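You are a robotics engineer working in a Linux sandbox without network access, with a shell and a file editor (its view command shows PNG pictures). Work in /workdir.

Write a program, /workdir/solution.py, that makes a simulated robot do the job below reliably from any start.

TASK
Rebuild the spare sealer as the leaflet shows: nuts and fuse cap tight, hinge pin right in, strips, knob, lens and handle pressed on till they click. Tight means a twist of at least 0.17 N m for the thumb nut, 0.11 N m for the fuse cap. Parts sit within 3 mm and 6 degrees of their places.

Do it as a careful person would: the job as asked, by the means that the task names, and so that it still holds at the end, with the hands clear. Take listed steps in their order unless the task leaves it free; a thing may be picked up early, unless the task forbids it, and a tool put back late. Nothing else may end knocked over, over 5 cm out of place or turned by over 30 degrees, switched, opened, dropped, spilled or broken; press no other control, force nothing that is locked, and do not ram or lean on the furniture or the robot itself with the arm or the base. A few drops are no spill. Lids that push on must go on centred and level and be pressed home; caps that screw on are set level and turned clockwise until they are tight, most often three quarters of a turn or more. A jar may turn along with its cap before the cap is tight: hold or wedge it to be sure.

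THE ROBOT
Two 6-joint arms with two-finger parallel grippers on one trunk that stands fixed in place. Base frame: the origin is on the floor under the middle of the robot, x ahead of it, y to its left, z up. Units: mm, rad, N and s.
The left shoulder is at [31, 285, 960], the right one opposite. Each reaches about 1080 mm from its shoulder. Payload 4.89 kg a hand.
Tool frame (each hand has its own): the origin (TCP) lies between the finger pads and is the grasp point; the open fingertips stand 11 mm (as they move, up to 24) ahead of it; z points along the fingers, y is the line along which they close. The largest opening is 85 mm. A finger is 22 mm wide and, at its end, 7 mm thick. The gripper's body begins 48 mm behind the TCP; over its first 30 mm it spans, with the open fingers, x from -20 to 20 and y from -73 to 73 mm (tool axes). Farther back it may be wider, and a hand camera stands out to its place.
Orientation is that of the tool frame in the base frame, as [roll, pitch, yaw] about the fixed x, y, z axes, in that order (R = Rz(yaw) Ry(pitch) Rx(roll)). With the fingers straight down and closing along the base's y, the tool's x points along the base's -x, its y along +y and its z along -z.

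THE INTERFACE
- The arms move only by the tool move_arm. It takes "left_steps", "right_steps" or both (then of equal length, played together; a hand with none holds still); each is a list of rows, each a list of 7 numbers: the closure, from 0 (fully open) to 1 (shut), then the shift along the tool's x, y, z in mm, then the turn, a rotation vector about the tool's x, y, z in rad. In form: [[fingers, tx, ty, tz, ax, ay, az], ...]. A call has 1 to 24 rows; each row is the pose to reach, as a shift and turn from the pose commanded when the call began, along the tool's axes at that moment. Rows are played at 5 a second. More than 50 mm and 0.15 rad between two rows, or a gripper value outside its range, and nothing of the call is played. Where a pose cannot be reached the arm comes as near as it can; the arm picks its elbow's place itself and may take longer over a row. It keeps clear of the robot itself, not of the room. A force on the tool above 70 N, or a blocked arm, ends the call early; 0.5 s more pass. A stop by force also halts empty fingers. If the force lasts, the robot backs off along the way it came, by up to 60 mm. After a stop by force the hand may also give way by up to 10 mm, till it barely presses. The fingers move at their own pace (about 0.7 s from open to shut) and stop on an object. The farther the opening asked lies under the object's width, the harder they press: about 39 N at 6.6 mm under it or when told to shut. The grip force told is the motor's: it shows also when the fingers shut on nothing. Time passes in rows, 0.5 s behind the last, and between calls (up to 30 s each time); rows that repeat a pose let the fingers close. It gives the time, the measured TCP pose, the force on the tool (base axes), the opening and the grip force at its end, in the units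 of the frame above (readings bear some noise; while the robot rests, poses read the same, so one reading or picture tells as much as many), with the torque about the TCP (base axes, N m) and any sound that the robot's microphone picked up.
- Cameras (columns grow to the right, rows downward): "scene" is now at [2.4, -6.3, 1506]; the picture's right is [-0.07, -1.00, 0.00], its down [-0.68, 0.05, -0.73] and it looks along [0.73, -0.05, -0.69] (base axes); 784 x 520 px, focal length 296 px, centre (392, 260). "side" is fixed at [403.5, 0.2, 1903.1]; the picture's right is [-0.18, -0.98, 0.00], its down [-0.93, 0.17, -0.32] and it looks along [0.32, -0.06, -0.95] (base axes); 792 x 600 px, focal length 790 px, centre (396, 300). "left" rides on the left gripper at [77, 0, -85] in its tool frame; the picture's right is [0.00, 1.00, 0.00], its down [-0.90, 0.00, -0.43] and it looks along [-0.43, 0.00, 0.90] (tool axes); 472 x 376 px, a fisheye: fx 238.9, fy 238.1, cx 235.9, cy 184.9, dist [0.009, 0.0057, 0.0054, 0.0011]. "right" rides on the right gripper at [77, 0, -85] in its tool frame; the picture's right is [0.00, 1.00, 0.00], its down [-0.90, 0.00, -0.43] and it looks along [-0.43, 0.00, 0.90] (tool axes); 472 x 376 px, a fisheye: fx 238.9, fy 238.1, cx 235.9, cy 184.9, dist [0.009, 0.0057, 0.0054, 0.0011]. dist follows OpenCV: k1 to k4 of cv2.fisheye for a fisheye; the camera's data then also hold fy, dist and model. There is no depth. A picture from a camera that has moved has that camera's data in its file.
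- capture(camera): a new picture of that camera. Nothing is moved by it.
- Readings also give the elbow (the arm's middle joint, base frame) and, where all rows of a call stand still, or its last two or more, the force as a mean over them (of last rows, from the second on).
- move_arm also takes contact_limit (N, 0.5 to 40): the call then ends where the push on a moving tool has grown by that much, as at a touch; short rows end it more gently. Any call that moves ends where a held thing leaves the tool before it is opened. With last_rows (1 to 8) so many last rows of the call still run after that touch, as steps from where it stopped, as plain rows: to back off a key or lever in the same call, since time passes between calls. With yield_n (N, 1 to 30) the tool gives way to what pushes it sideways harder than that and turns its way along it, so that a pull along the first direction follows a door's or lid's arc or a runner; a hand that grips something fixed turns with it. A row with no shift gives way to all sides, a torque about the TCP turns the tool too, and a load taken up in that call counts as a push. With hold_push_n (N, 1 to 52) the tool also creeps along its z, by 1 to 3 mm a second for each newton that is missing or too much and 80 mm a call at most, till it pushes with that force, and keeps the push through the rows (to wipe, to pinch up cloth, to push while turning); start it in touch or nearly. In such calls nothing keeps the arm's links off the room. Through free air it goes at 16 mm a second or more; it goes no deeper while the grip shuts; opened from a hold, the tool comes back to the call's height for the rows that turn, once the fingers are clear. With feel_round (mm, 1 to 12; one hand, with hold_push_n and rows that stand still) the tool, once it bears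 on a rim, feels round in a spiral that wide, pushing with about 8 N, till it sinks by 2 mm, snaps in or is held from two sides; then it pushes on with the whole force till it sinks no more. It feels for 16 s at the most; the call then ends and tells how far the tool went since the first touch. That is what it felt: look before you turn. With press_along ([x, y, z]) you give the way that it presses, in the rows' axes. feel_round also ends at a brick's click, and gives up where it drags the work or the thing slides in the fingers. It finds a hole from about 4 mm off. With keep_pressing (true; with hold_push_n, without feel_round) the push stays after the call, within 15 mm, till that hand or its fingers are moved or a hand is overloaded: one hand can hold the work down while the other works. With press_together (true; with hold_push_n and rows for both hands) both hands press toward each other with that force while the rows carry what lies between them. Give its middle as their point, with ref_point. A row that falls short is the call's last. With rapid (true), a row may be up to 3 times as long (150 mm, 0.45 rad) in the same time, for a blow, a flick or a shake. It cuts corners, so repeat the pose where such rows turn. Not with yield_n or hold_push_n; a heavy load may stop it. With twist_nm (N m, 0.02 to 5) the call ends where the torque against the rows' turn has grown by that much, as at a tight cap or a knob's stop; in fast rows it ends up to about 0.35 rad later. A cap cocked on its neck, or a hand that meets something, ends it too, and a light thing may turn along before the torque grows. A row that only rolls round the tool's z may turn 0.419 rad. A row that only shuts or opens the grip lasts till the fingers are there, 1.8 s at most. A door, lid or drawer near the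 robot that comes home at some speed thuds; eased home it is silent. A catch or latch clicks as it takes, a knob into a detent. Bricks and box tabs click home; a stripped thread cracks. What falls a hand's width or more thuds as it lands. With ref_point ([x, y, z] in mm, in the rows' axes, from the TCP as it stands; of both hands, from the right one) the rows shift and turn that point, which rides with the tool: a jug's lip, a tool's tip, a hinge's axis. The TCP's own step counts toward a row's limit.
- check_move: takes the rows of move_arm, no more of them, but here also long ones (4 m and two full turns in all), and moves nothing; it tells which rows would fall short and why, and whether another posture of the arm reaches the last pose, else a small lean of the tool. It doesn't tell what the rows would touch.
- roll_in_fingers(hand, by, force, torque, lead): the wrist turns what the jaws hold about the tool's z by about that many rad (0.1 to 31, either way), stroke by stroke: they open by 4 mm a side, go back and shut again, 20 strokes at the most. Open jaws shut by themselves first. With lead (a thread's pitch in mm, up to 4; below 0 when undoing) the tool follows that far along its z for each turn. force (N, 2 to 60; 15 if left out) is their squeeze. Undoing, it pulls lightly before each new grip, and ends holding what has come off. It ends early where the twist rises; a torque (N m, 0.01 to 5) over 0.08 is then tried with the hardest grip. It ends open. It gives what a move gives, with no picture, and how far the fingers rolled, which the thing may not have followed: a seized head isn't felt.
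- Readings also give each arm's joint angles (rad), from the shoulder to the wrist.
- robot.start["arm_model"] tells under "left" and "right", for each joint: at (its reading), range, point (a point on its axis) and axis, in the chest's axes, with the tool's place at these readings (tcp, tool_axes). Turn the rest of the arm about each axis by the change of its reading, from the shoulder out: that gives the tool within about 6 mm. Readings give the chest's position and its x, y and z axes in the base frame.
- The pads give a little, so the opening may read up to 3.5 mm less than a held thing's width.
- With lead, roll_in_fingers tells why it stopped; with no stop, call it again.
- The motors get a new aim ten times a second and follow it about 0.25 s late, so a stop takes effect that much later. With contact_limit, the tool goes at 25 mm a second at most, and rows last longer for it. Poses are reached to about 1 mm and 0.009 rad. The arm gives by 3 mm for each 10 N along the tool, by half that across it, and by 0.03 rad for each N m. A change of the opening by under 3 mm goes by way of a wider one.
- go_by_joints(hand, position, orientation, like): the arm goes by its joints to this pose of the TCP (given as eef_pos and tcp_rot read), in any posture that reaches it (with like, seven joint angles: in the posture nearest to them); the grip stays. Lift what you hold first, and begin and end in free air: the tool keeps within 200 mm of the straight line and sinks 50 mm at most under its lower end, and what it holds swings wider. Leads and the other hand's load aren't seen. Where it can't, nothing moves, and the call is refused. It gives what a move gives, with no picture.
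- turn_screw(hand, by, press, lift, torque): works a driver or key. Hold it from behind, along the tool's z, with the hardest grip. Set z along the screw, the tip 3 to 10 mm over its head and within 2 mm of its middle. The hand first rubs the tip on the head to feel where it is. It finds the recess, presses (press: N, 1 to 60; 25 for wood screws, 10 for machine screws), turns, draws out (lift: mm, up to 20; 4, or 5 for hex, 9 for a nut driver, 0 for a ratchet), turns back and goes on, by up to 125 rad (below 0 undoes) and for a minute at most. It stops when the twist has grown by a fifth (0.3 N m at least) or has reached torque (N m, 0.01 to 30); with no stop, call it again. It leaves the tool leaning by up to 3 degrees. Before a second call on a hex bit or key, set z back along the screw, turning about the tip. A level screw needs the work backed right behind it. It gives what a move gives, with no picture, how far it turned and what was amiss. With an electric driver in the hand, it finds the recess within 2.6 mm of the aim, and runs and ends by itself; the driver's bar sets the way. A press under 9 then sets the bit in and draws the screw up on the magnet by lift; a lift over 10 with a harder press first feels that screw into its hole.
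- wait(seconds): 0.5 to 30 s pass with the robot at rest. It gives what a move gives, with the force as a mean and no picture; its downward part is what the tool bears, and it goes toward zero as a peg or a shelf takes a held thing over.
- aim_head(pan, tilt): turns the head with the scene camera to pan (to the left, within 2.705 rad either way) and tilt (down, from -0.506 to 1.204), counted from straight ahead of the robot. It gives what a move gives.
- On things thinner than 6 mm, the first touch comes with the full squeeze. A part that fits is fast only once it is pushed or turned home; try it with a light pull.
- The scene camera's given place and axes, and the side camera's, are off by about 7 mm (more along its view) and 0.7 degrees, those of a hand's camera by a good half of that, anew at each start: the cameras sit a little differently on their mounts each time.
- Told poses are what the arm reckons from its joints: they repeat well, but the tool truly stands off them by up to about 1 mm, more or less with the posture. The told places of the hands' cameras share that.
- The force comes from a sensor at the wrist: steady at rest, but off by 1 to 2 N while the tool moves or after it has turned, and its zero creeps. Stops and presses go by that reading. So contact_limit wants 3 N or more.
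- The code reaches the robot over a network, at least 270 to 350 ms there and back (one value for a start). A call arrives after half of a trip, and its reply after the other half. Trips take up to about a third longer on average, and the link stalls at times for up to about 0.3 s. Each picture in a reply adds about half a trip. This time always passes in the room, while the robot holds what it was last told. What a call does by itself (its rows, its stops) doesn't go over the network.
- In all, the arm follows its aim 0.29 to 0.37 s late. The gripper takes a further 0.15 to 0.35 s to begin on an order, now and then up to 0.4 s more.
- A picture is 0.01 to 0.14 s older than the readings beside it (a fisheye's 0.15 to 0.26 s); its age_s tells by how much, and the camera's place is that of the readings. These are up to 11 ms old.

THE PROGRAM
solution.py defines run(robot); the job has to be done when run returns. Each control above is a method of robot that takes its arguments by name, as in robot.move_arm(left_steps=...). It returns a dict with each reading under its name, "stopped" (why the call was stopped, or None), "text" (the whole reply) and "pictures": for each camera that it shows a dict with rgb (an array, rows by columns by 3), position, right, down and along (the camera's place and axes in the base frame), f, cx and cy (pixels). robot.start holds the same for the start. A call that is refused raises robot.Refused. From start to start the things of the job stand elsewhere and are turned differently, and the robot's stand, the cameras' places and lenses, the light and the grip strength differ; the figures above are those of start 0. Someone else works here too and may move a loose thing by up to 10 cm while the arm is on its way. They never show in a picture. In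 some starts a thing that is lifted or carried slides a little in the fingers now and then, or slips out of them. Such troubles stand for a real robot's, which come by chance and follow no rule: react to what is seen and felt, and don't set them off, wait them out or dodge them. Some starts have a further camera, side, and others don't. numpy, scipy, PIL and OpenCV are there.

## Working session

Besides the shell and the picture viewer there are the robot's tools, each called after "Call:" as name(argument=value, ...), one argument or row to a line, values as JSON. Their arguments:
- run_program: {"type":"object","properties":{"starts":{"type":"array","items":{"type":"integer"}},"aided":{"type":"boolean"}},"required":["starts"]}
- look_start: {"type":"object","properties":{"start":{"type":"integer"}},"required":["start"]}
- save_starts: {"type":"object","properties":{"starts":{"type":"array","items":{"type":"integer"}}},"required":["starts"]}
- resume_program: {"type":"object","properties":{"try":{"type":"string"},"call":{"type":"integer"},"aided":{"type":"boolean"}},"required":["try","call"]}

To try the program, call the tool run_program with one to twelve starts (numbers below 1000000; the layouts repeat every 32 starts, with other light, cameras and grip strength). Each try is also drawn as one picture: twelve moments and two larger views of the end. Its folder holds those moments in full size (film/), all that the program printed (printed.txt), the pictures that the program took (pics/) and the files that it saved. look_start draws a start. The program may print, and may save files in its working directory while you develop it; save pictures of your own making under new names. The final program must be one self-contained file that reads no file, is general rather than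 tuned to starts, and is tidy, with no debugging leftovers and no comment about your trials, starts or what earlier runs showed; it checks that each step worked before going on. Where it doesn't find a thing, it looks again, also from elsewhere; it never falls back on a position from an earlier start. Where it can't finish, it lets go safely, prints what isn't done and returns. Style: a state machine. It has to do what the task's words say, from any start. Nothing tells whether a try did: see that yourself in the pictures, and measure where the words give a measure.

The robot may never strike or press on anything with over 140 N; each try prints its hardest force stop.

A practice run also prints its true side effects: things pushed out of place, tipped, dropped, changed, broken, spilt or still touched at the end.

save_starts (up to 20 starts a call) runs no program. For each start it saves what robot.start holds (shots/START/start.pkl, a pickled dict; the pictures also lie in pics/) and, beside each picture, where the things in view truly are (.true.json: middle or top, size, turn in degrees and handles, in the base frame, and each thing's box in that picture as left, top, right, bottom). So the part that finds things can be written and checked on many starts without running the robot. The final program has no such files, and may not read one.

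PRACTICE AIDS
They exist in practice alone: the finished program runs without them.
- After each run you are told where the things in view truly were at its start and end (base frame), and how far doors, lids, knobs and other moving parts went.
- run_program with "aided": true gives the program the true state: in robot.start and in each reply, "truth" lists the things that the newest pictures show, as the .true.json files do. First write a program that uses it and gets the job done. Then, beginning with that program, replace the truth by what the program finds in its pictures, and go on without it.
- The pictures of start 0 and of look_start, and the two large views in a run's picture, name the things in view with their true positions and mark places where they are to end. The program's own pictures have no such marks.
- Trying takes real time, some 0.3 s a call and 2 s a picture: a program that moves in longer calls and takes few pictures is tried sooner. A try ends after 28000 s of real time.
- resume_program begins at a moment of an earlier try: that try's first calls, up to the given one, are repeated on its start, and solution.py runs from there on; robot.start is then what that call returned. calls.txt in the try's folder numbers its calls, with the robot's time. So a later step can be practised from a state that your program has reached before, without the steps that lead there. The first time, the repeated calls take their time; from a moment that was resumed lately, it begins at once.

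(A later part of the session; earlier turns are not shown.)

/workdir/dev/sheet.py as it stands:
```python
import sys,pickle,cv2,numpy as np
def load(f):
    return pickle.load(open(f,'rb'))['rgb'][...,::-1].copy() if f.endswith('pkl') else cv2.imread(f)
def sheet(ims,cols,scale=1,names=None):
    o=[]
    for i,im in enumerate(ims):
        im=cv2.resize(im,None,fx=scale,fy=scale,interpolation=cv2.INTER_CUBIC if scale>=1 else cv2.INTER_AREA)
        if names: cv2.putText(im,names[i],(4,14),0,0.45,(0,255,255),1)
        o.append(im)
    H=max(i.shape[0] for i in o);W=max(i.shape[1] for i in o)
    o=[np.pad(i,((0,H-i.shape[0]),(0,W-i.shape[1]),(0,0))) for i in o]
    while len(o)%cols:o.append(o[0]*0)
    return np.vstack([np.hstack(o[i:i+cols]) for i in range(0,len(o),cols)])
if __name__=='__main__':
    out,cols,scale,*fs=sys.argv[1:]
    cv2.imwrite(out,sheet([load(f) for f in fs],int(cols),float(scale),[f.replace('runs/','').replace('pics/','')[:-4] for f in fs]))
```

View /workdir/start0/pics/000_side.png

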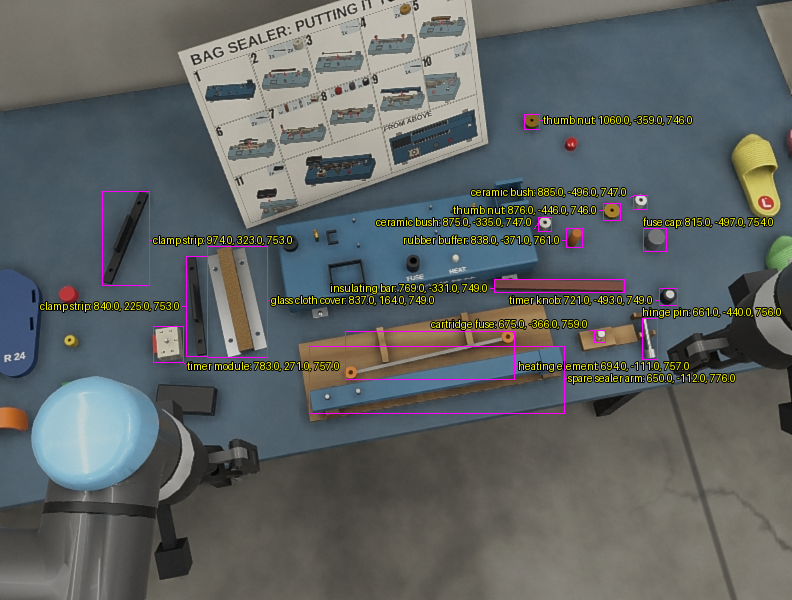

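View /workdir/v/lay0.png

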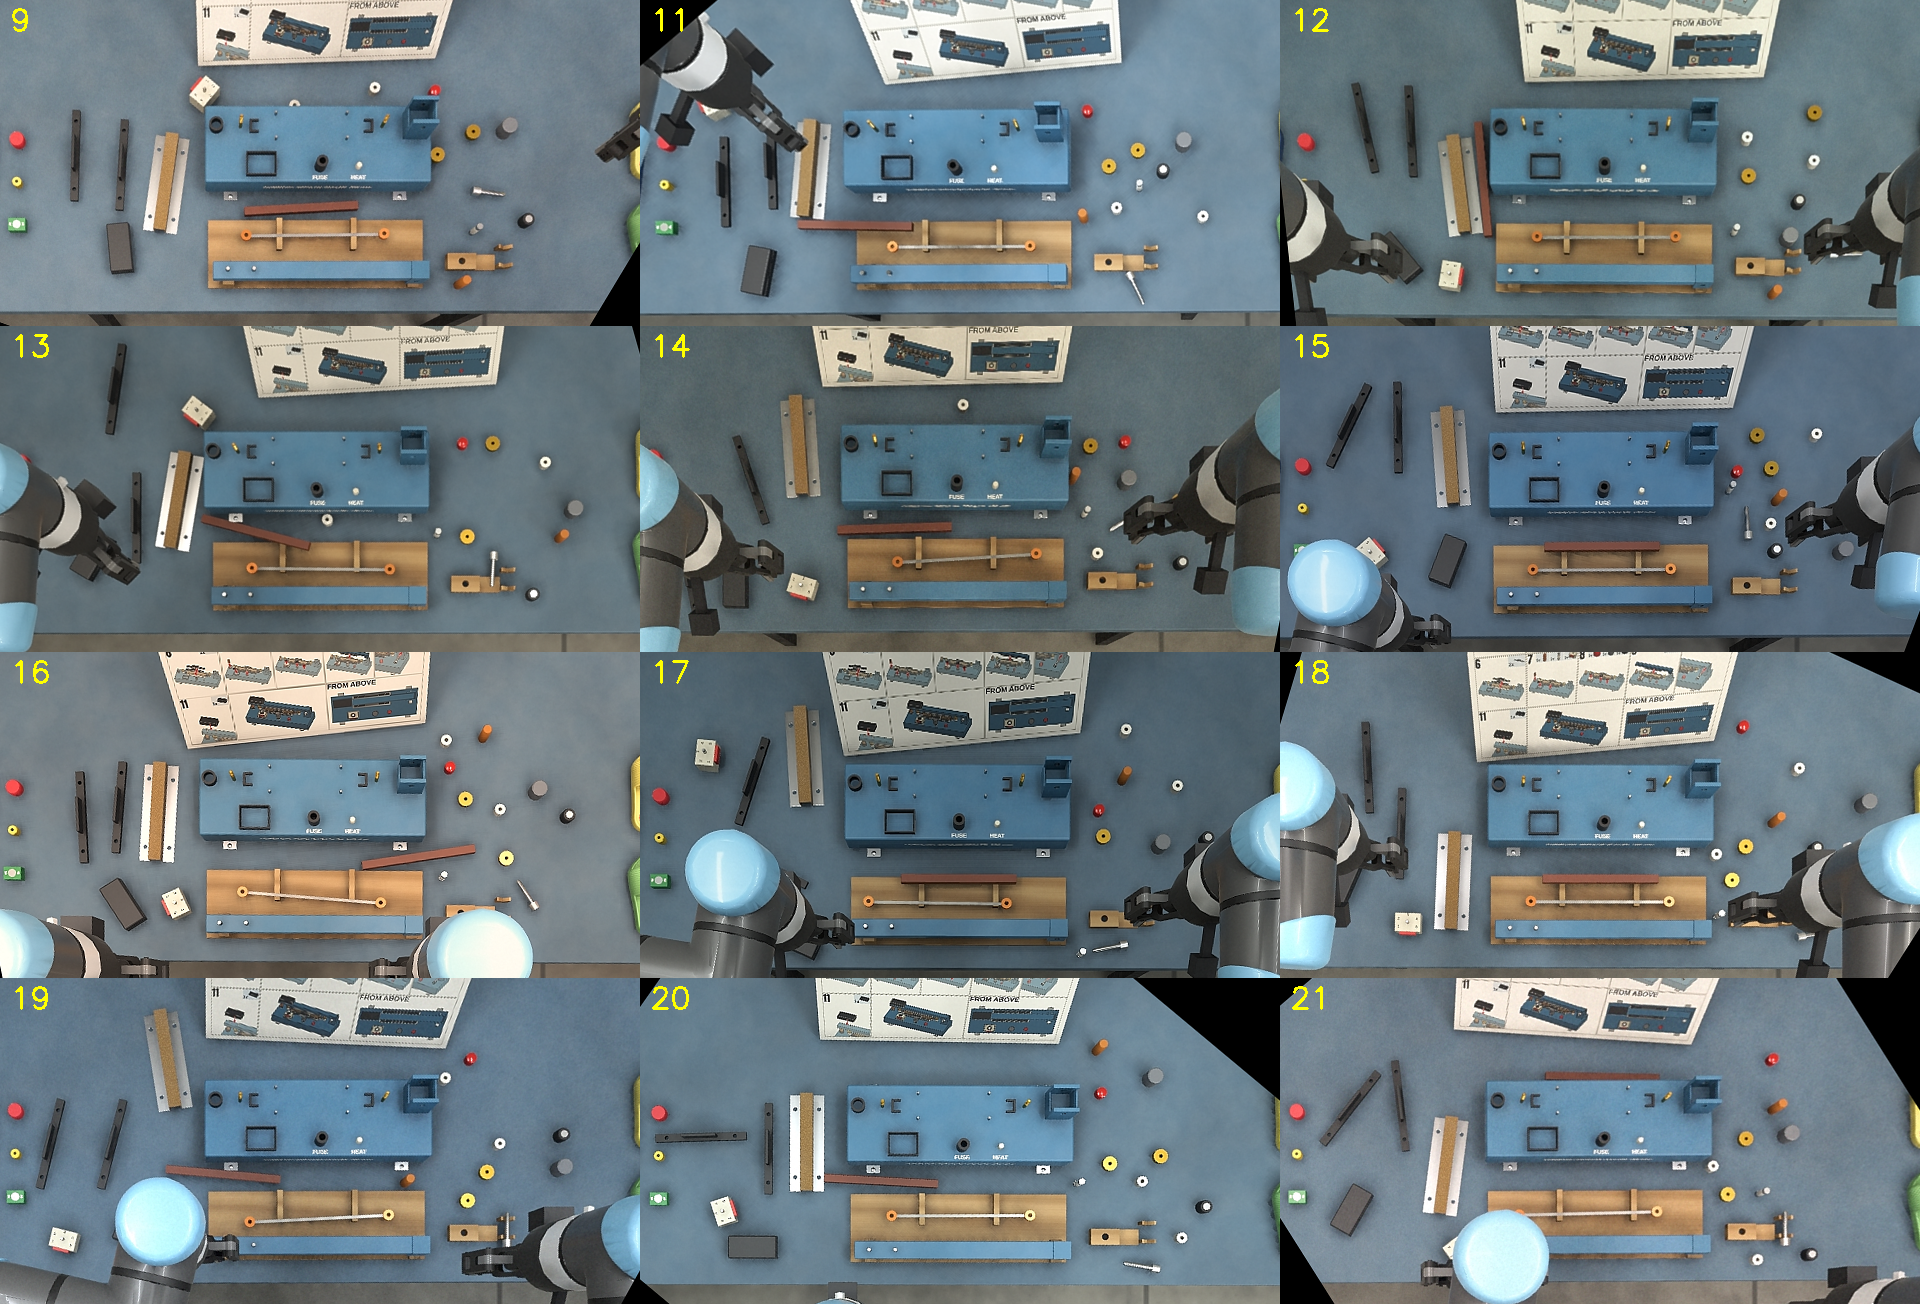

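View /workdir/v/lay1.png

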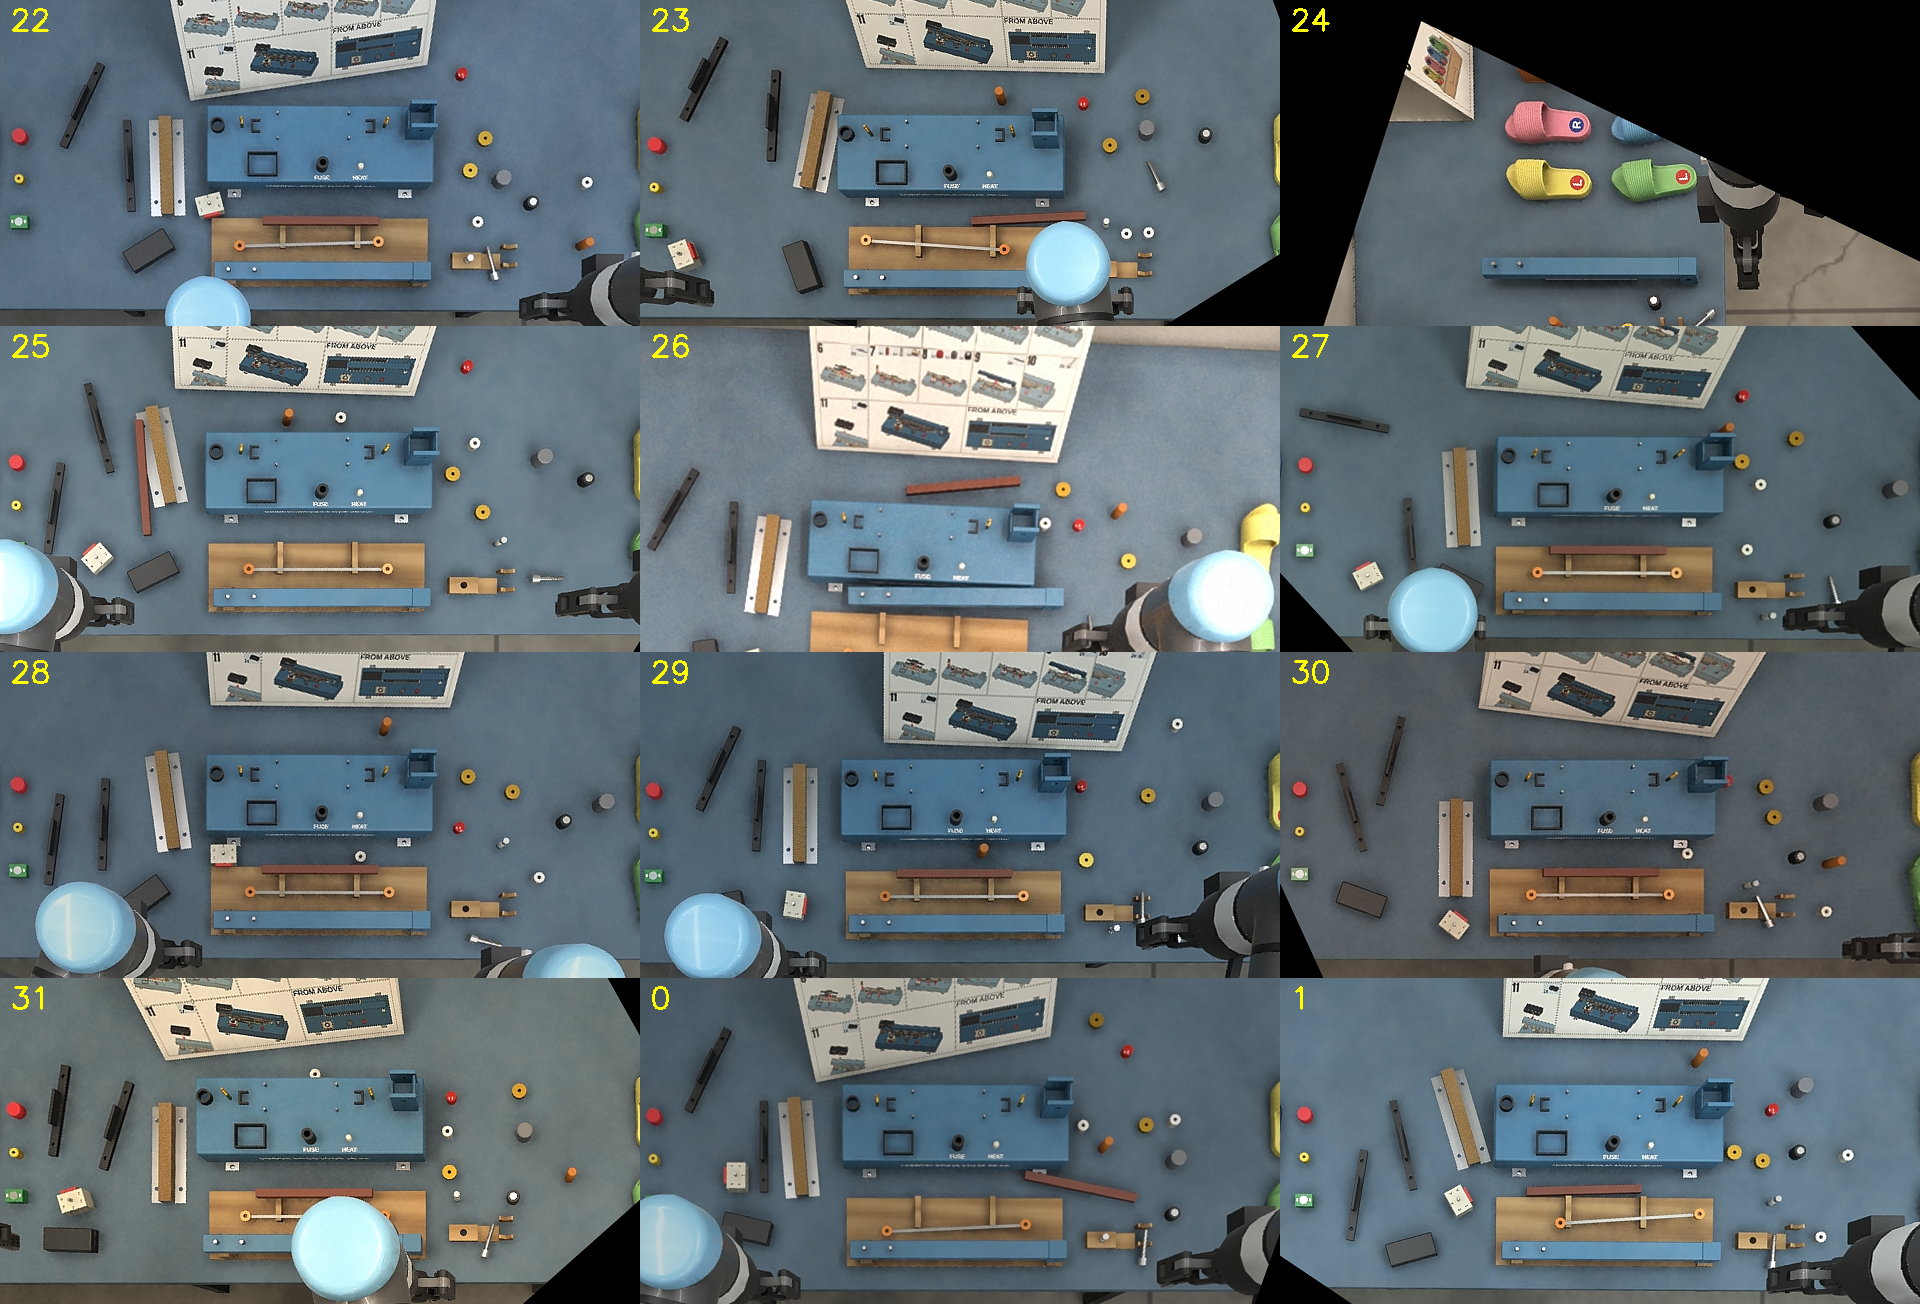

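```bash
cd /workdir && cat runs/004_start0/solution.py && python3 dev/sheet.py v/a.png 4 1 runs/004_start0/r0{0,2,5,8,9}.pkl runs/004_start0/r1{0,1,2}.pkl runs/004_start2/l{00,08,10,12}.pkl runs/004_start5/r{00,09,11}.pkl runs/004_start5/l10.pkl; cat runs/005_start*/log.txt | head -150
```

```text
import sys; sys.path.insert(0,'/workdir/dev')
from x import *
def run(robot):
    t0=time.time(); print('begin',t0)
    R=Arm(robot,'right');L=Arm(robot,'left')
    print(ik('right',R.T),robot.start['right_joint angles'],ik('left',L.T),robot.start['left_joint angles'])
    y0=[t for t in robot.start['truth'] if t['name']=='spare sealer arm'][0]['centre'][1]+2
    L.fast(tool([560,y0+420,1050]))
    k=0
    for p,yaw,pitch in [((800,-60,950),0,0),((850,-120,880),0,0),((880,-170,880),0,-25),((860,-40,850),0,-20),((800,-190,850),0,15),((860,-100,890),80,0),((860,-170,880),140,-10),((850,-100,890),-60,-10),
                        ((860,-330,850),0,0),((720,-330,840),0,0),((670,-330,820),90,0),((640,-170,850),0,15),((700,-100,860),0,-25),((700,-100,860),140,0)]:
        T=tool(np.array(p)+[0,y0,0],yaw,pitch); print(ik('right',T))
        R.fast(T);R.say(k);R.snap(f'r{k:02d}');k+=1
    R.fast(tool([600,y0-400,1050]))
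    k=0
    for p,yaw,pitch in [((800,60,950),0,0),((850,120,870),0,0),((880,150,860),0,-25),((860,60,850),0,-20),((800,130,840),0,15),((860,100,880),-80,0),((860,170,870),-140,-10),((850,100,890),60,-10),
                        ((860,330,860),0,0),((760,330,840),0,0),((820,330,830),-90,0),((660,350,830),-60,0),((640,150,850),0,15),((700,100,860),0,-25),((700,100,860),-140,0)]:
        T=tool(np.array(p)+[0,y0,0],yaw,pitch); print(ik('left',T))
        L.fast(T);L.say(k);L.snap(f'l{k:02d}');k+=1
    print('end',time.time(),time.time()-t0)
[ 650. -112.  750.]
touch t 9.1 [820.7, -520.5, 764.5] [-3.133, 0.005, -3.141] F [-0.6, 0.1, 0.9] M [0.0, -0.05, 0.02] gap 0.0 19.4 stopped in row 10 (right hand): the force on the tool changed by as much as was asked; the commanded pose now lies on the row's line, as far along as the tool got stopped in row 10 (right hand): the force on the tool changed by as much as was asked; the commanded pose now lies on the row's line, as far along as the tool got
touch t 18.1 [834.9, -240.2, 814.5] [3.14, 0.0, -3.141] F [-1.0, 1.2, 0.6] M [-0.17, -0.13, -0.01] gap 0.0 18.9 stopped in row 10 (right hand): the force on the tool changed by as much as was asked; the commanded pose now lies on the row's line, as far along as the tool got stopped in row 10 (right hand): the force on the tool changed by as much as was asked; the commanded pose now lies on the row's line, as far along as the tool got
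bar down t 28.1 [740.2, -109.6, 784.3] [-3.138, -0.002, -1.571] F [0.9, -0.6, 0.0] M [0.08, 0.12, 0.01] gap 28.1 0.1 
bar shut t 29.8 [740.2, -109.7, 784.0] [-3.138, -0.002, -1.571] F [0.4, -0.5, 0.1] M [0.07, 0.06, 0.02] gap 14.0 23.5 
bar over t 38.2 [893.1, -95.3, 826.2] [3.14, -0.004, -1.571] F [0.9, -0.6, 0.1] M [0.09, 0.14, 0.02] gap 14.0 23.8 
  goal [893.3 -95.  817. ]
bar lowered t 40.3 [893.5, -95.5, 820.6] [3.14, -0.002, -1.571] F [-0.2, 0.7, -1.4] M [-0.08, 0.07, 0.05] gap 14.0 23.8 stopped in row 4 (right hand): the force on the tool changed by as much as was asked; the commanded pose now lies on the row's line, as far along as the tool got stopped in row 4 (right hand): the force on the tool changed by as much as was asked; the commanded pose now lies on the row's line, as far along as the tool got
bar felt t 52.5 [891.4, -93.7, 815.7] [-3.12, -0.002, -1.567] F [0.8, 0.3, 0.0] M [-0.02, 0.04, 0.0] gap 14.0 23.7 stopped in row 2 (right hand): it sank and bears again, or is held from two sides; the commanded pose is now the measured one the right tool went since the first touch: [-1.8, 1.6, -0.4] stopped in row 2 (right hand): it sank and bears again, or is held from two sides; the commanded pose is now the measured one
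   TRUE insulating bar [([892.0, -95.0, 797.0], -90.0, 0)]
bush down t 66.4 [762.5, -254.7, 770.5] [-3.14, 0.0, -2.793] F [0.3, 0.0, 0.3] M [0.0, 0.05, -0.02] gap 32.0 0.1 
bush shut t 67.9 [762.5, -254.7, 770.8] [-3.14, 0.0, -2.793] F [0.2, 0.7, 0.8] M [-0.04, 0.05, 0.0] gap 17.9 23.7 
bush over t 77.0 [892.8, -215.7, 858.9] [-3.14, -0.006, -1.922] F [0.7, -0.6, 0.6] M [0.12, 0.12, 0.01] gap 17.9 23.9 
  goal [ 893.3 -215.   821. ]
bush lowered t 78.8 [892.8, -215.8, 857.8] [-3.14, -0.006, -1.922] F [-0.3, 0.8, 0.8] M [-0.11, -0.03, 0.02] gap 17.9 24.3 stopped in row 3 (right hand): the force on the tool changed by as much as was asked; the commanded pose now lies on the row's line, as far along as the tool got stopped in row 3 (right hand): the force on the tool changed by as much as was asked; the commanded pose now lies on the row's line, as far along as the tool got
bush felt t 84.4 [892.5, -214.5, 820.6] [3.14, 0.004, -1.921] F [-0.4, 0.7, 1.3] M [-0.1, -0.1, 0.01] gap 17.9 23.7 stopped in row 2 (right hand): it sank and bears again, or is held from two sides; the commanded pose is now the measured one the right tool went since the first touch: [-0.6, 1.4, -37.0] stopped in row 2 (right hand): it sank and bears again, or is held from two sides; the commanded pose is now the measured one
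bush2 down t 97.4 [1042.7, -392.5, 799.1] [-3.134, -0.524, -0.435] F [0.3, -0.2, -0.3] M [0.02, 0.03, -0.02] gap 32.0 0.0 stopped in row 3 (right hand): the force on the tool changed by as much as was asked; the commanded pose now lies on the row's line, as far along as the tool got stopped in row 3 (right hand): the force on the tool changed by as much as was asked; the commanded pose now lies on the row's line, as far along as the tool got
bush2 shut t 99.1 [1042.7, -392.4, 799.5] [-3.134, -0.524, -0.435] F [0.3, 0.0, 0.0] M [0.01, 0.05, -0.02] gap 0.0 19.3 
bush2 over t 107.5 [943.2, -126.4, 922.5] [-3.131, -0.529, -1.04] F [-0.1, -1.0, -0.4] M [0.07, -0.04, 0.05] gap 0.0 19.6  right hand out of reach, approached as far as the arm can: row 1 (row 1: joint 3 at its end (1 is at the shoulder); short by 29.0 mm and 0.052 rad)
  goal [891.82  33.37 815.72]
bush2 lowered t 131.3 [896.1, -46.3, 856.8] [-3.082, -0.524, -1.238] F [-0.3, -0.6, 0.0] M [0.06, -0.05, 0.06] gap 0.0 19.5  right hand out of reach, approached as far as the arm can: row 2 (row 2: joint 3 at its end (1 is at the shoulder); short by 5.0 mm and 0.017 rad)
bush2 felt t 150.4 [896.5, -42.9, 830.9] [-3.077, -0.523, -1.253] F [-3.3, -0.4, 6.9] M [-0.05, -0.12, 0.13] gap 0.0 19.8  the right tool went since the first touch: [-0.3, 3.0, 0.2]
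   TRUE ceramic bush [([893.0, -215.0, 797.0], 167.0, 0), ([1050.0, -396.0, 747.0], -55.0, 0)]
el down t 163.4 [702.1, -110.2, 780.8] [-3.14, 0.005, -1.578] F [0.5, 0.2, 0.9] M [-0.04, 0.05, 0.01] gap 20.0 0.0 
el shut t 164.9 [702.1, -110.2, 780.9] [-3.14, 0.005, -1.578] F [0.2, 0.5, 1.3] M [-0.06, 0.02, 0.01] gap 4.8 21.8 
el over t 173.6 [893.8, -95.4, 849.9] [3.14, -0.002, -1.567] F [-0.2, 0.1, -0.1] M [-0.01, 0.02, 0.04] gap 4.8 21.3 
  goal [893.3 -95.  826.5]
el lowered t 176.5 [892.8, -95.2, 828.6] [3.142, 0.007, -1.576] F [0.0, 0.3, 0.4] M [0.0, 0.0, 0.03] gap 4.8 22.0 stopped in row 7 (right hand): the force on the tool changed by as much as was asked; the commanded pose now lies on the row's line, as far along as the tool got stopped in row 7 (right hand): the force on the tool changed by as much as was asked; the commanded pose now lies on the row's line, as far along as the tool got
   TRUE heating element [([893.0, -95.0, 807.0], -90.0, 0)]
nut down t 188.9 [798.7, -337.7, 767.3] [3.142, -0.002, -2.098] F [1.0, -0.1, 0.9] M [0.01, 0.16, 0.02] gap 38.9 0.1 
nut shut t 190.6 [798.7, -337.7, 767.5] [3.142, -0.001, -2.089] F [0.0, -0.5, 0.9] M [0.04, 0.0, 0.01] gap 25.3 24.0 
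nut over t 199.0 [893.0, -215.6, 855.1] [3.14, 0.005, -1.573] F [0.7, -0.6, 1.0] M [0.12, 0.11, 0.02] gap 24.8 24.1 
  goal [ 893.3 -215.   837. ]
nut lowered t 201.3 [892.5, -215.1, 843.5] [-3.14, -0.005, -1.573] F [-0.5, 0.8, 1.1] M [-0.1, 0.02, 0.02] gap 24.8 23.9 stopped in row 5 (right hand): the force on the tool changed by as much as was asked; the commanded pose now lies on the row's line, as far along as the tool got stopped in row 5 (right hand): the force on the tool changed by as much as was asked; the commanded pose now lies on the row's line, as far along as the tool got
nut pressed t 204.2 [892.5, -215.2, 843.5] [-3.14, -0.005, -1.571] F [-0.8, 0.2, 4.8] M [-0.05, 0.04, 0.04] gap 24.8 23.5 
roll t 270.0 [892.9, -214.9, 840.1] [-3.128, 0.002, 0.522] F [-0.9, 2.7, -3.8] M [-0.53, -0.19, -0.08] gap 38.0 0.0  fingers rolled: 19.897 strokes: 7
   TRUE thumb nut [([893.0, -215.0, 819.0], -103.0, 0), ([896.0, -449.0, 746.0], -129.0, 0)]
roll t 332.9 [892.7, -214.6, 837.9] [-3.133, -0.009, 0.523] F [-0.9, 2.0, -4.2] M [-0.42, -0.2, -0.08] gap 38.0 0.1  fingers rolled: 15.708 strokes: 6
   TRUE thumb nut [([893.0, -215.0, 817.0], 81.0, 0), ([896.0, -449.0, 746.0], -129.0, 0)]
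[ 650. -111.  750.]
touch t 8.8 [649.8, 170.1, 763.8] [3.135, 0.0, 3.142] F [0.3, -0.3, 1.0] M [0.04, 0.06, 0.0] gap 0.0 21.3 stopped in row 12 (left hand): the force on the tool changed by as much as was asked; the commanded pose now lies on the row's line, as far along as the tool got stopped in row 12 (left hand): the force on the tool changed by as much as was asked; the commanded pose now lies on the row's line, as far along as the tool got
touch t 17.7 [825.7, 49.6, 813.7] [-3.141, 0.002, -3.141] F [-0.3, 0.4, 0.3] M [-0.04, -0.07, 0.0] gap 0.0 21.5 stopped in row 10 (left hand): the force on the tool changed by as much as was asked; the commanded pose now lies on the row's line, as far along as the tool got stopped in row 10 (left hand): the force on the tool changed by as much as was asked; the commanded pose now lies on the row's line, as far along as the tool got
cov down t 24.4 [871.6, 102.4, 904.2] [3.135, -0.126, 2.932] F [0.1, 0.0, 0.1] M [-0.01, 0.02, -0.01] gap 36.0 0.2  left hand out of reach, approached as far as the arm can: row 3 (row 3: joint 3 at its end (1 is at the shoulder); short by 10.0 mm and 0.017 rad)
cov shut t 26.1 [871.5, 102.3, 904.2] [3.135, -0.128, 2.932] F [-0.1, -0.2, 0.1] M [0.02, 0.0, 0.0] gap 0.0 21.6 
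cov over t 32.9 [869.4, 96.1, 908.9] [3.136, -0.12, 2.841] F [0.2, 0.4, -0.3] M [-0.04, 0.02, 0.01] gap 0.0 21.6  left hand out of reach, approached as far as the arm can: row 1 (row 1: joint 3 at its end (1 is at the shoulder); short by 15.0 mm and 0.087 rad)
  goal [ 893.3  -101.21  822.18]
cov lowered t 83.8 [851.2, -20.8, 840.5] [3.056, -0.126, 1.976] F [-0.1, 0.3, 0.3] M [-0.06, -0.02, -0.02] gap 0.0 21.9  left hand out of reach, approached as far as the arm can: row 2 (row 2: joint 3 at its end (1 is at the shoulder); short by 6.0 mm and 0.017 rad)
cov felt t 102.4 [856.8, -21.4, 818.3] [3.049, -0.12, 1.957] F [-1.7, -1.5, 9.6] M [-0.04, 0.05, -0.03] gap 0.0 22.2  left hand out of reach, approached as far as the arm can: row 2 (row 2: joint 3 at its end (1 is at the shoulder); short by 0.0 mm and 0.0 rad) the left tool went since the first touch: [4.9, -0.8, -4.9]
   TRUE glass cloth cover [([912.0, 145.0, 749.0], -22.0, 0)]
str down t 117.1 [708.8, 234.7, 776.5] [3.142, -0.265, 3.058] F [0.0, 0.3, 0.5] M [-0.04, -0.02, 0.0] gap 18.9 0.1 
str shut t 118.7 [708.8, 234.7, 776.6] [3.142, -0.265, 3.058] F [-0.3, 0.3, 0.6] M [-0.04, -0.1, 0.01] gap 4.8 24.9 
str over t 127.7 [807.5, 24.2, 920.5] [3.131, -0.251, 2.116] F [-0.4, 1.1, 0.2] M [-0.16, -0.08, 0.02] gap 4.8 23.9  left hand out of reach, approached as far as the arm can: row 1 (row 1: joint 3 at its end (1 is at the shoulder); short by 29.0 mm and 0.087 rad)
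  goal [ 872.3  -101.21  827.18]
str lowered t 158.1 [823.2, -33.2, 861.4] [3.084, -0.2, 1.81] F [0.0, 0.2, -1.0] M [0.0, 0.01, -0.01] gap 4.8 24.6  left hand out of reach, approached as far as the arm can: row 2 (row 2: joint 3 at its end (1 is at the shoulder); short by 6.0 mm and 0.017 rad)
str pressed t 161.1 [823.2, -33.3, 836.2] [3.079, -0.204, 1.808] F [-2.0, 1.0, 30.7] M [0.21, 0.15, -0.03] gap 5.1 24.1 
   TRUE clamp strip [([824.0, -29.0, 813.0], -77.0, 0), ([965.0, 311.0, 753.0], 13.0, 0)]
tim down t 175.5 [744.3, 158.3, 772.7] [3.141, 0.0, 2.639] F [0.3, -0.5, -0.1] M [0.07, 0.04, 0.0] gap 57.6 0.0 
tim shut t 177.7 [744.3, 158.4, 772.5] [3.142, 0.0, 2.636] F [-0.5, 0.3, -0.1] M [-0.05, -0.06, 0.0] gap 44.1 26.4 
tim over t 186.6 [831.3, -10.1, 847.5] [-3.117, 0.015, 3.138] F [3.3, 0.9, 47.9] M [-0.8, 0.22, -0.03] gap 44.1 26.8 
  goal [828.3 -10.  822.5]
tim lowered t 188.6 [831.8, -10.4, 848.0] [-3.113, 0.017, 3.14] F [-1.1, 0.0, 5.4] M [-0.12, 0.05, -0.02] gap 44.1 26.2 stopped in row 2 (left hand): the force on the tool changed by as much as was asked; the commanded pose now lies on the row's line, as far along as the tool got stopped in row 2 (left hand): the force on the tool changed by as much as was asked; the commanded pose now lies on the row's line, as far along as the tool got
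tim felt t 205.8 [833.1, -9.4, 847.6] [-3.098, 0.016, 3.142] F [-3.3, -0.7, 7.5] M [-0.14, 0.03, -0.08] gap 44.1 27.1  the left tool went since the first touch: [1.3, 1.2, -0.2]
   TRUE timer module [([876.0, 5.0, 807.0], -69.0, 155)]
knob down t 225.8 [739.4, -570.9, 768.0] [3.136, -0.002, -3.142] F [0.3, -0.1, -0.3] M [0.05, 0.04, 0.02] gap 36.9 0.1 
knob shut t 227.5 [739.5, -570.9, 768.1] [3.136, -0.002, -3.142] F [-0.2, -0.3, -0.2] M [0.06, -0.02, 0.01] gap 0.0 21.9 
knob over t 237.8 [828.2, -10.1, 857.3] [-3.141, 0.002, -2.619] F [1.1, -1.6, -1.1] M [0.28, 0.14, 0.03] gap 0.0 21.8 
  goal [828.3 -10.  844. ]
knob lowered t 240.1 [828.3, -10.3, 850.8] [-3.141, 0.0, -2.619] F [-0.5, 0.0, 0.5] M [-0.02, -0.05, -0.01] gap 0.0 19.4 stopped in row 4 (right hand): the force on the tool changed by as much as was asked; the commanded pose now lies on the row's line, as far along as the tool got stopped in row 4 (right hand): the force on the tool changed by as much as was asked; the commanded pose now lies on the row's line, as far along as the tool got
knob pressed t 243.1 [829.0, -9.7, 850.6] [-3.14, 0.002, -2.618] F [-5.3, -2.1, 30.9] M [-0.21, 0.31, 0.02] gap 0.0 17.2 
   TRUE timer knob [([664.0, -614.0, 749.0], -170.0, 0)]
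[ 650. -112.  750.]
fuse down t 8.9 [694.3, -462.7, 790.5] [-3.14, 0.0, 3.142] F [-0.7, 0.2, 0.3] M [-0.05, -0.09, 0.02] gap 23.9 0.0 
fuse shut t 10.4 [694.4, -462.8, 790.6] [-3.14, 0.0, 3.142] F [-0.6, 0.1, 0.1] M [-0.04, -0.07, 0.01] gap 10.1 40.5 
fuse over t 21.5 [825.6, -109.9, 869.5] [3.138, -0.005, -2.796] F [-0.7, -1.6, 0.1] M [0.22, -0.07, 0.01] gap 10.1 40.6 
  goal [ 825.3 -110.   841. ]
fuse lowered t 24.8 [825.3, -110.1, 840.9] [-3.142, 0.0, -2.796] F [0.1, -0.4, 0.9] M [0.05, -0.02, 0.02] gap 10.1 41.2 stopped in row 8 (right hand): the force on the tool changed by as much as was asked; the commanded pose now lies on the row's line, as far along as the tool got stopped in row 8 (right hand): the force on the tool changed by as much as was asked; the commanded pose now lies on the row's line, as far along as the tool got
   TRUE cartridge fuse [([825.0, -110.0, 809.0], 93.0, 0)]
cap down t 39.7 [748.2, -383.9, 772.5] [3.141, 0.004, 3.138] F [-0.3, 0.2, -0.4] M [-0.01, -0.06, -0.04] gap 42.4 0.1 
cap shut t 41.3 [747.9, -383.9, 772.6] [3.14, -0.003, 3.138] F [-0.5, 0.1, 0.4] M [-0.03, -0.05, -0.01] gap 27.6 40.7 
cap over t 50.6 [825.0, -110.1, 865.5] [-3.136, -0.007, -2.792] F [-0.5, -2.3, -0.1] M [0.35, -0.07, 0.02] gap 27.6 41.0 
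  goal [ 825.3 -110.   836. ]
cap lowered t 53.8 [825.0, -109.6, 841.5] [-3.14, 0.003, -2.793] F [0.3, 0.3, 0.7] M [-0.08, 0.02, 0.02] gap 27.6 41.4 stopped in row 8 (right hand): the force on the tool changed by as much as was asked; the commanded pose now lies on the row's line, as far along as the tool got stopped in row 8 (right hand): the force on the tool changed by as much as was asked; the commanded pose now lies on the row's line, as far along as the tool got
cap pressed t 56.7 [825.0, -109.6, 841.5] [-3.14, 0.003, -2.791] F [-1.1, -0.2, 4.4] M [-0.06, -0.01, 0.01] gap 27.6 40.8 
roll t 121.9 [824.9, -109.4, 837.0] [3.133, 0.005, 0.691] F [0.4, 11.4, 0.6] M [-1.58, -0.03, -0.04] gap 41.6 0.0  fingers rolled: 18.5 strokes: 7
   TRUE fuse cap [([825.0, -110.0, 819.0], -111.0, 0)]
roll t 145.5 [824.7, -109.7, 836.8] [-3.14, -0.005, -2.068] F [-0.2, -2.8, -0.2] M [0.39, 0.03, 0.03] gap 41.2 0.0 the twist at the wrist rose to the torque asked for fingers rolled: 0.524 strokes: 2 stopped: the twist at the wrist rose to the torque asked for
   TRUE fuse cap [([825.0, -110.0, 818.0], -149.0, 0)]
lens down t 158.1 [897.4, -353.3, 786.1] [3.138, 0.005, -3.14] F [-0.7, -1.0, 0.9] M [0.13, -0.09, 0.01] gap 32.5 0.2 stopped in row 4 (right hand): the force on the tool changed by as much as was asked; the commanded pose now lies on the row's line, as far along as the tool got stopped in row 4 (right hand): the force on the tool changed by as much as was asked; the commanded pose now lies on the row's line, as far along as the tool got
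lens shut t 159.8 [897.3, -353.3, 786.5] [3.14, 0.005, -3.14] F [-0.1, -0.3, -0.2] M [0.05, 0.01, -0.01] gap 0.0 30.2 
lens over t 168.6 [824.9, -174.8, 829.3] [-3.141, -0.004, -2.794] F [-0.4, -2.3, 0.0] M [0.31, -0.02, 0.02] gap 0.0 29.3 
  goal [ 825.3 -175.   817. ]
lens lowered t 170.9 [824.9, -174.8, 822.7] [3.14, 0.009, -2.794] F [-0.2, 0.1, 1.4] M [-0.01, 0.03, -0.02] gap 0.0 29.5 stopped in row 4 (right hand): the force on the tool changed by as much as was asked; the commanded pose now lies on the row's line, as far along as the tool got stopped in row 4 (right hand): the force on the tool changed by as much as was asked; the commanded pose now lies on the row's line, as far along as the tool got
lens pressed t 173.8 [824.9, -174.8, 822.6] [3.142, 0.01, -2.794] F [-7.8, -1.5, 30.5] M [-0.14, 0.31, -0.03] gap 0.0 30.1 
buf down t 190.5 [933.3, -343.1, 796.0] [-3.138, -0.513, -0.522] F [0.3, -1.3, 3.0] M [0.26, 0.27, 0.1] gap 30.0 0.0 stopped in row 5 (right hand): the force on the tool changed by as much as was asked; the commanded pose now lies on the row's line, as far along as the tool got stopped in row 5 (right hand): the force on the tool changed by as much as was asked; the commanded pose now lies on the row's line, as far along as the tool got
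buf shut t 192.0 [933.1, -342.9, 796.3] [3.138, -0.522, -0.515] F [-3.0, 0.1, 2.9] M [0.02, 0.03, 0.08] gap 16.0 40.3 
buf over t 201.7 [886.6, 68.9, 849.0] [3.133, -0.525, -0.346] F [0.0, -0.1, 0.5] M [0.07, 0.07, 0.02] gap 16.0 40.5 
  goal [886.25  68.57 832.99]
buf lowered t 203.7 [886.6, 68.4, 846.4] [3.135, -0.525, -0.346] F [-0.2, 0.4, 0.8] M [-0.06, 0.02, -0.05] gap 16.0 41.1 stopped in row 3 (right hand): the force on the tool changed by as much as was asked; the commanded pose now lies on the row's line, as far along as the tool got stopped in row 3 (right hand): the force on the tool changed by as much as was asked; the commanded pose now lies on the row's line, as far along as the tool got
buf felt t 221.2 [884.2, 70.0, 845.6] [3.141, -0.559, -0.339] F [1.2, -8.0, 7.7] M [-0.39, -0.12, -0.1] gap 16.0 40.9  the right tool went since the first touch: [-2.1, 1.5, -0.6]
   TRUE rubber buffer [([893.0, 66.0, 811.0], 63.0, 0)]
arm down t 236.1 [650.2, -126.7, 797.5] [3.138, 0.0, -1.567] F [0.4, -0.1, 0.1] M [0.01, 0.07, 0.01] gap 44.5 0.0 
arm shut t 238.4 [650.3, -126.8, 797.5] [3.141, 0.0, -1.567] F [0.1, 0.0, 0.1] M [0.02, 0.16, 0.01] gap 30.0 40.2 
arm over t 247.2 [894.0, -116.1, 895.0] [3.141, -0.002, -1.576] F [0.4, 0.3, -3.7] M [-0.07, 0.04, 0.04] gap 30.0 40.1 
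  goal [ 893.3 -116.5  856. ]
arm lowered t 251.3 [893.0, -116.7, 855.4] [3.141, 0.0, -1.576] F [-0.2, -0.2, -1.7] M [0.05, -0.03, -0.02] gap 30.0 41.1 stopped in row 11 (right hand): the force on the tool changed by as much as was asked; the commanded pose now lies on the row's line, as far along as the tool got stopped in row 11 (right hand): the force on the tool changed by as much as was asked; the commanded pose now lies on the row's line, as far along as the tool got
   TRUE spare sealer arm [([894.0, -101.0, 834.0], -90.0, 0)]
```

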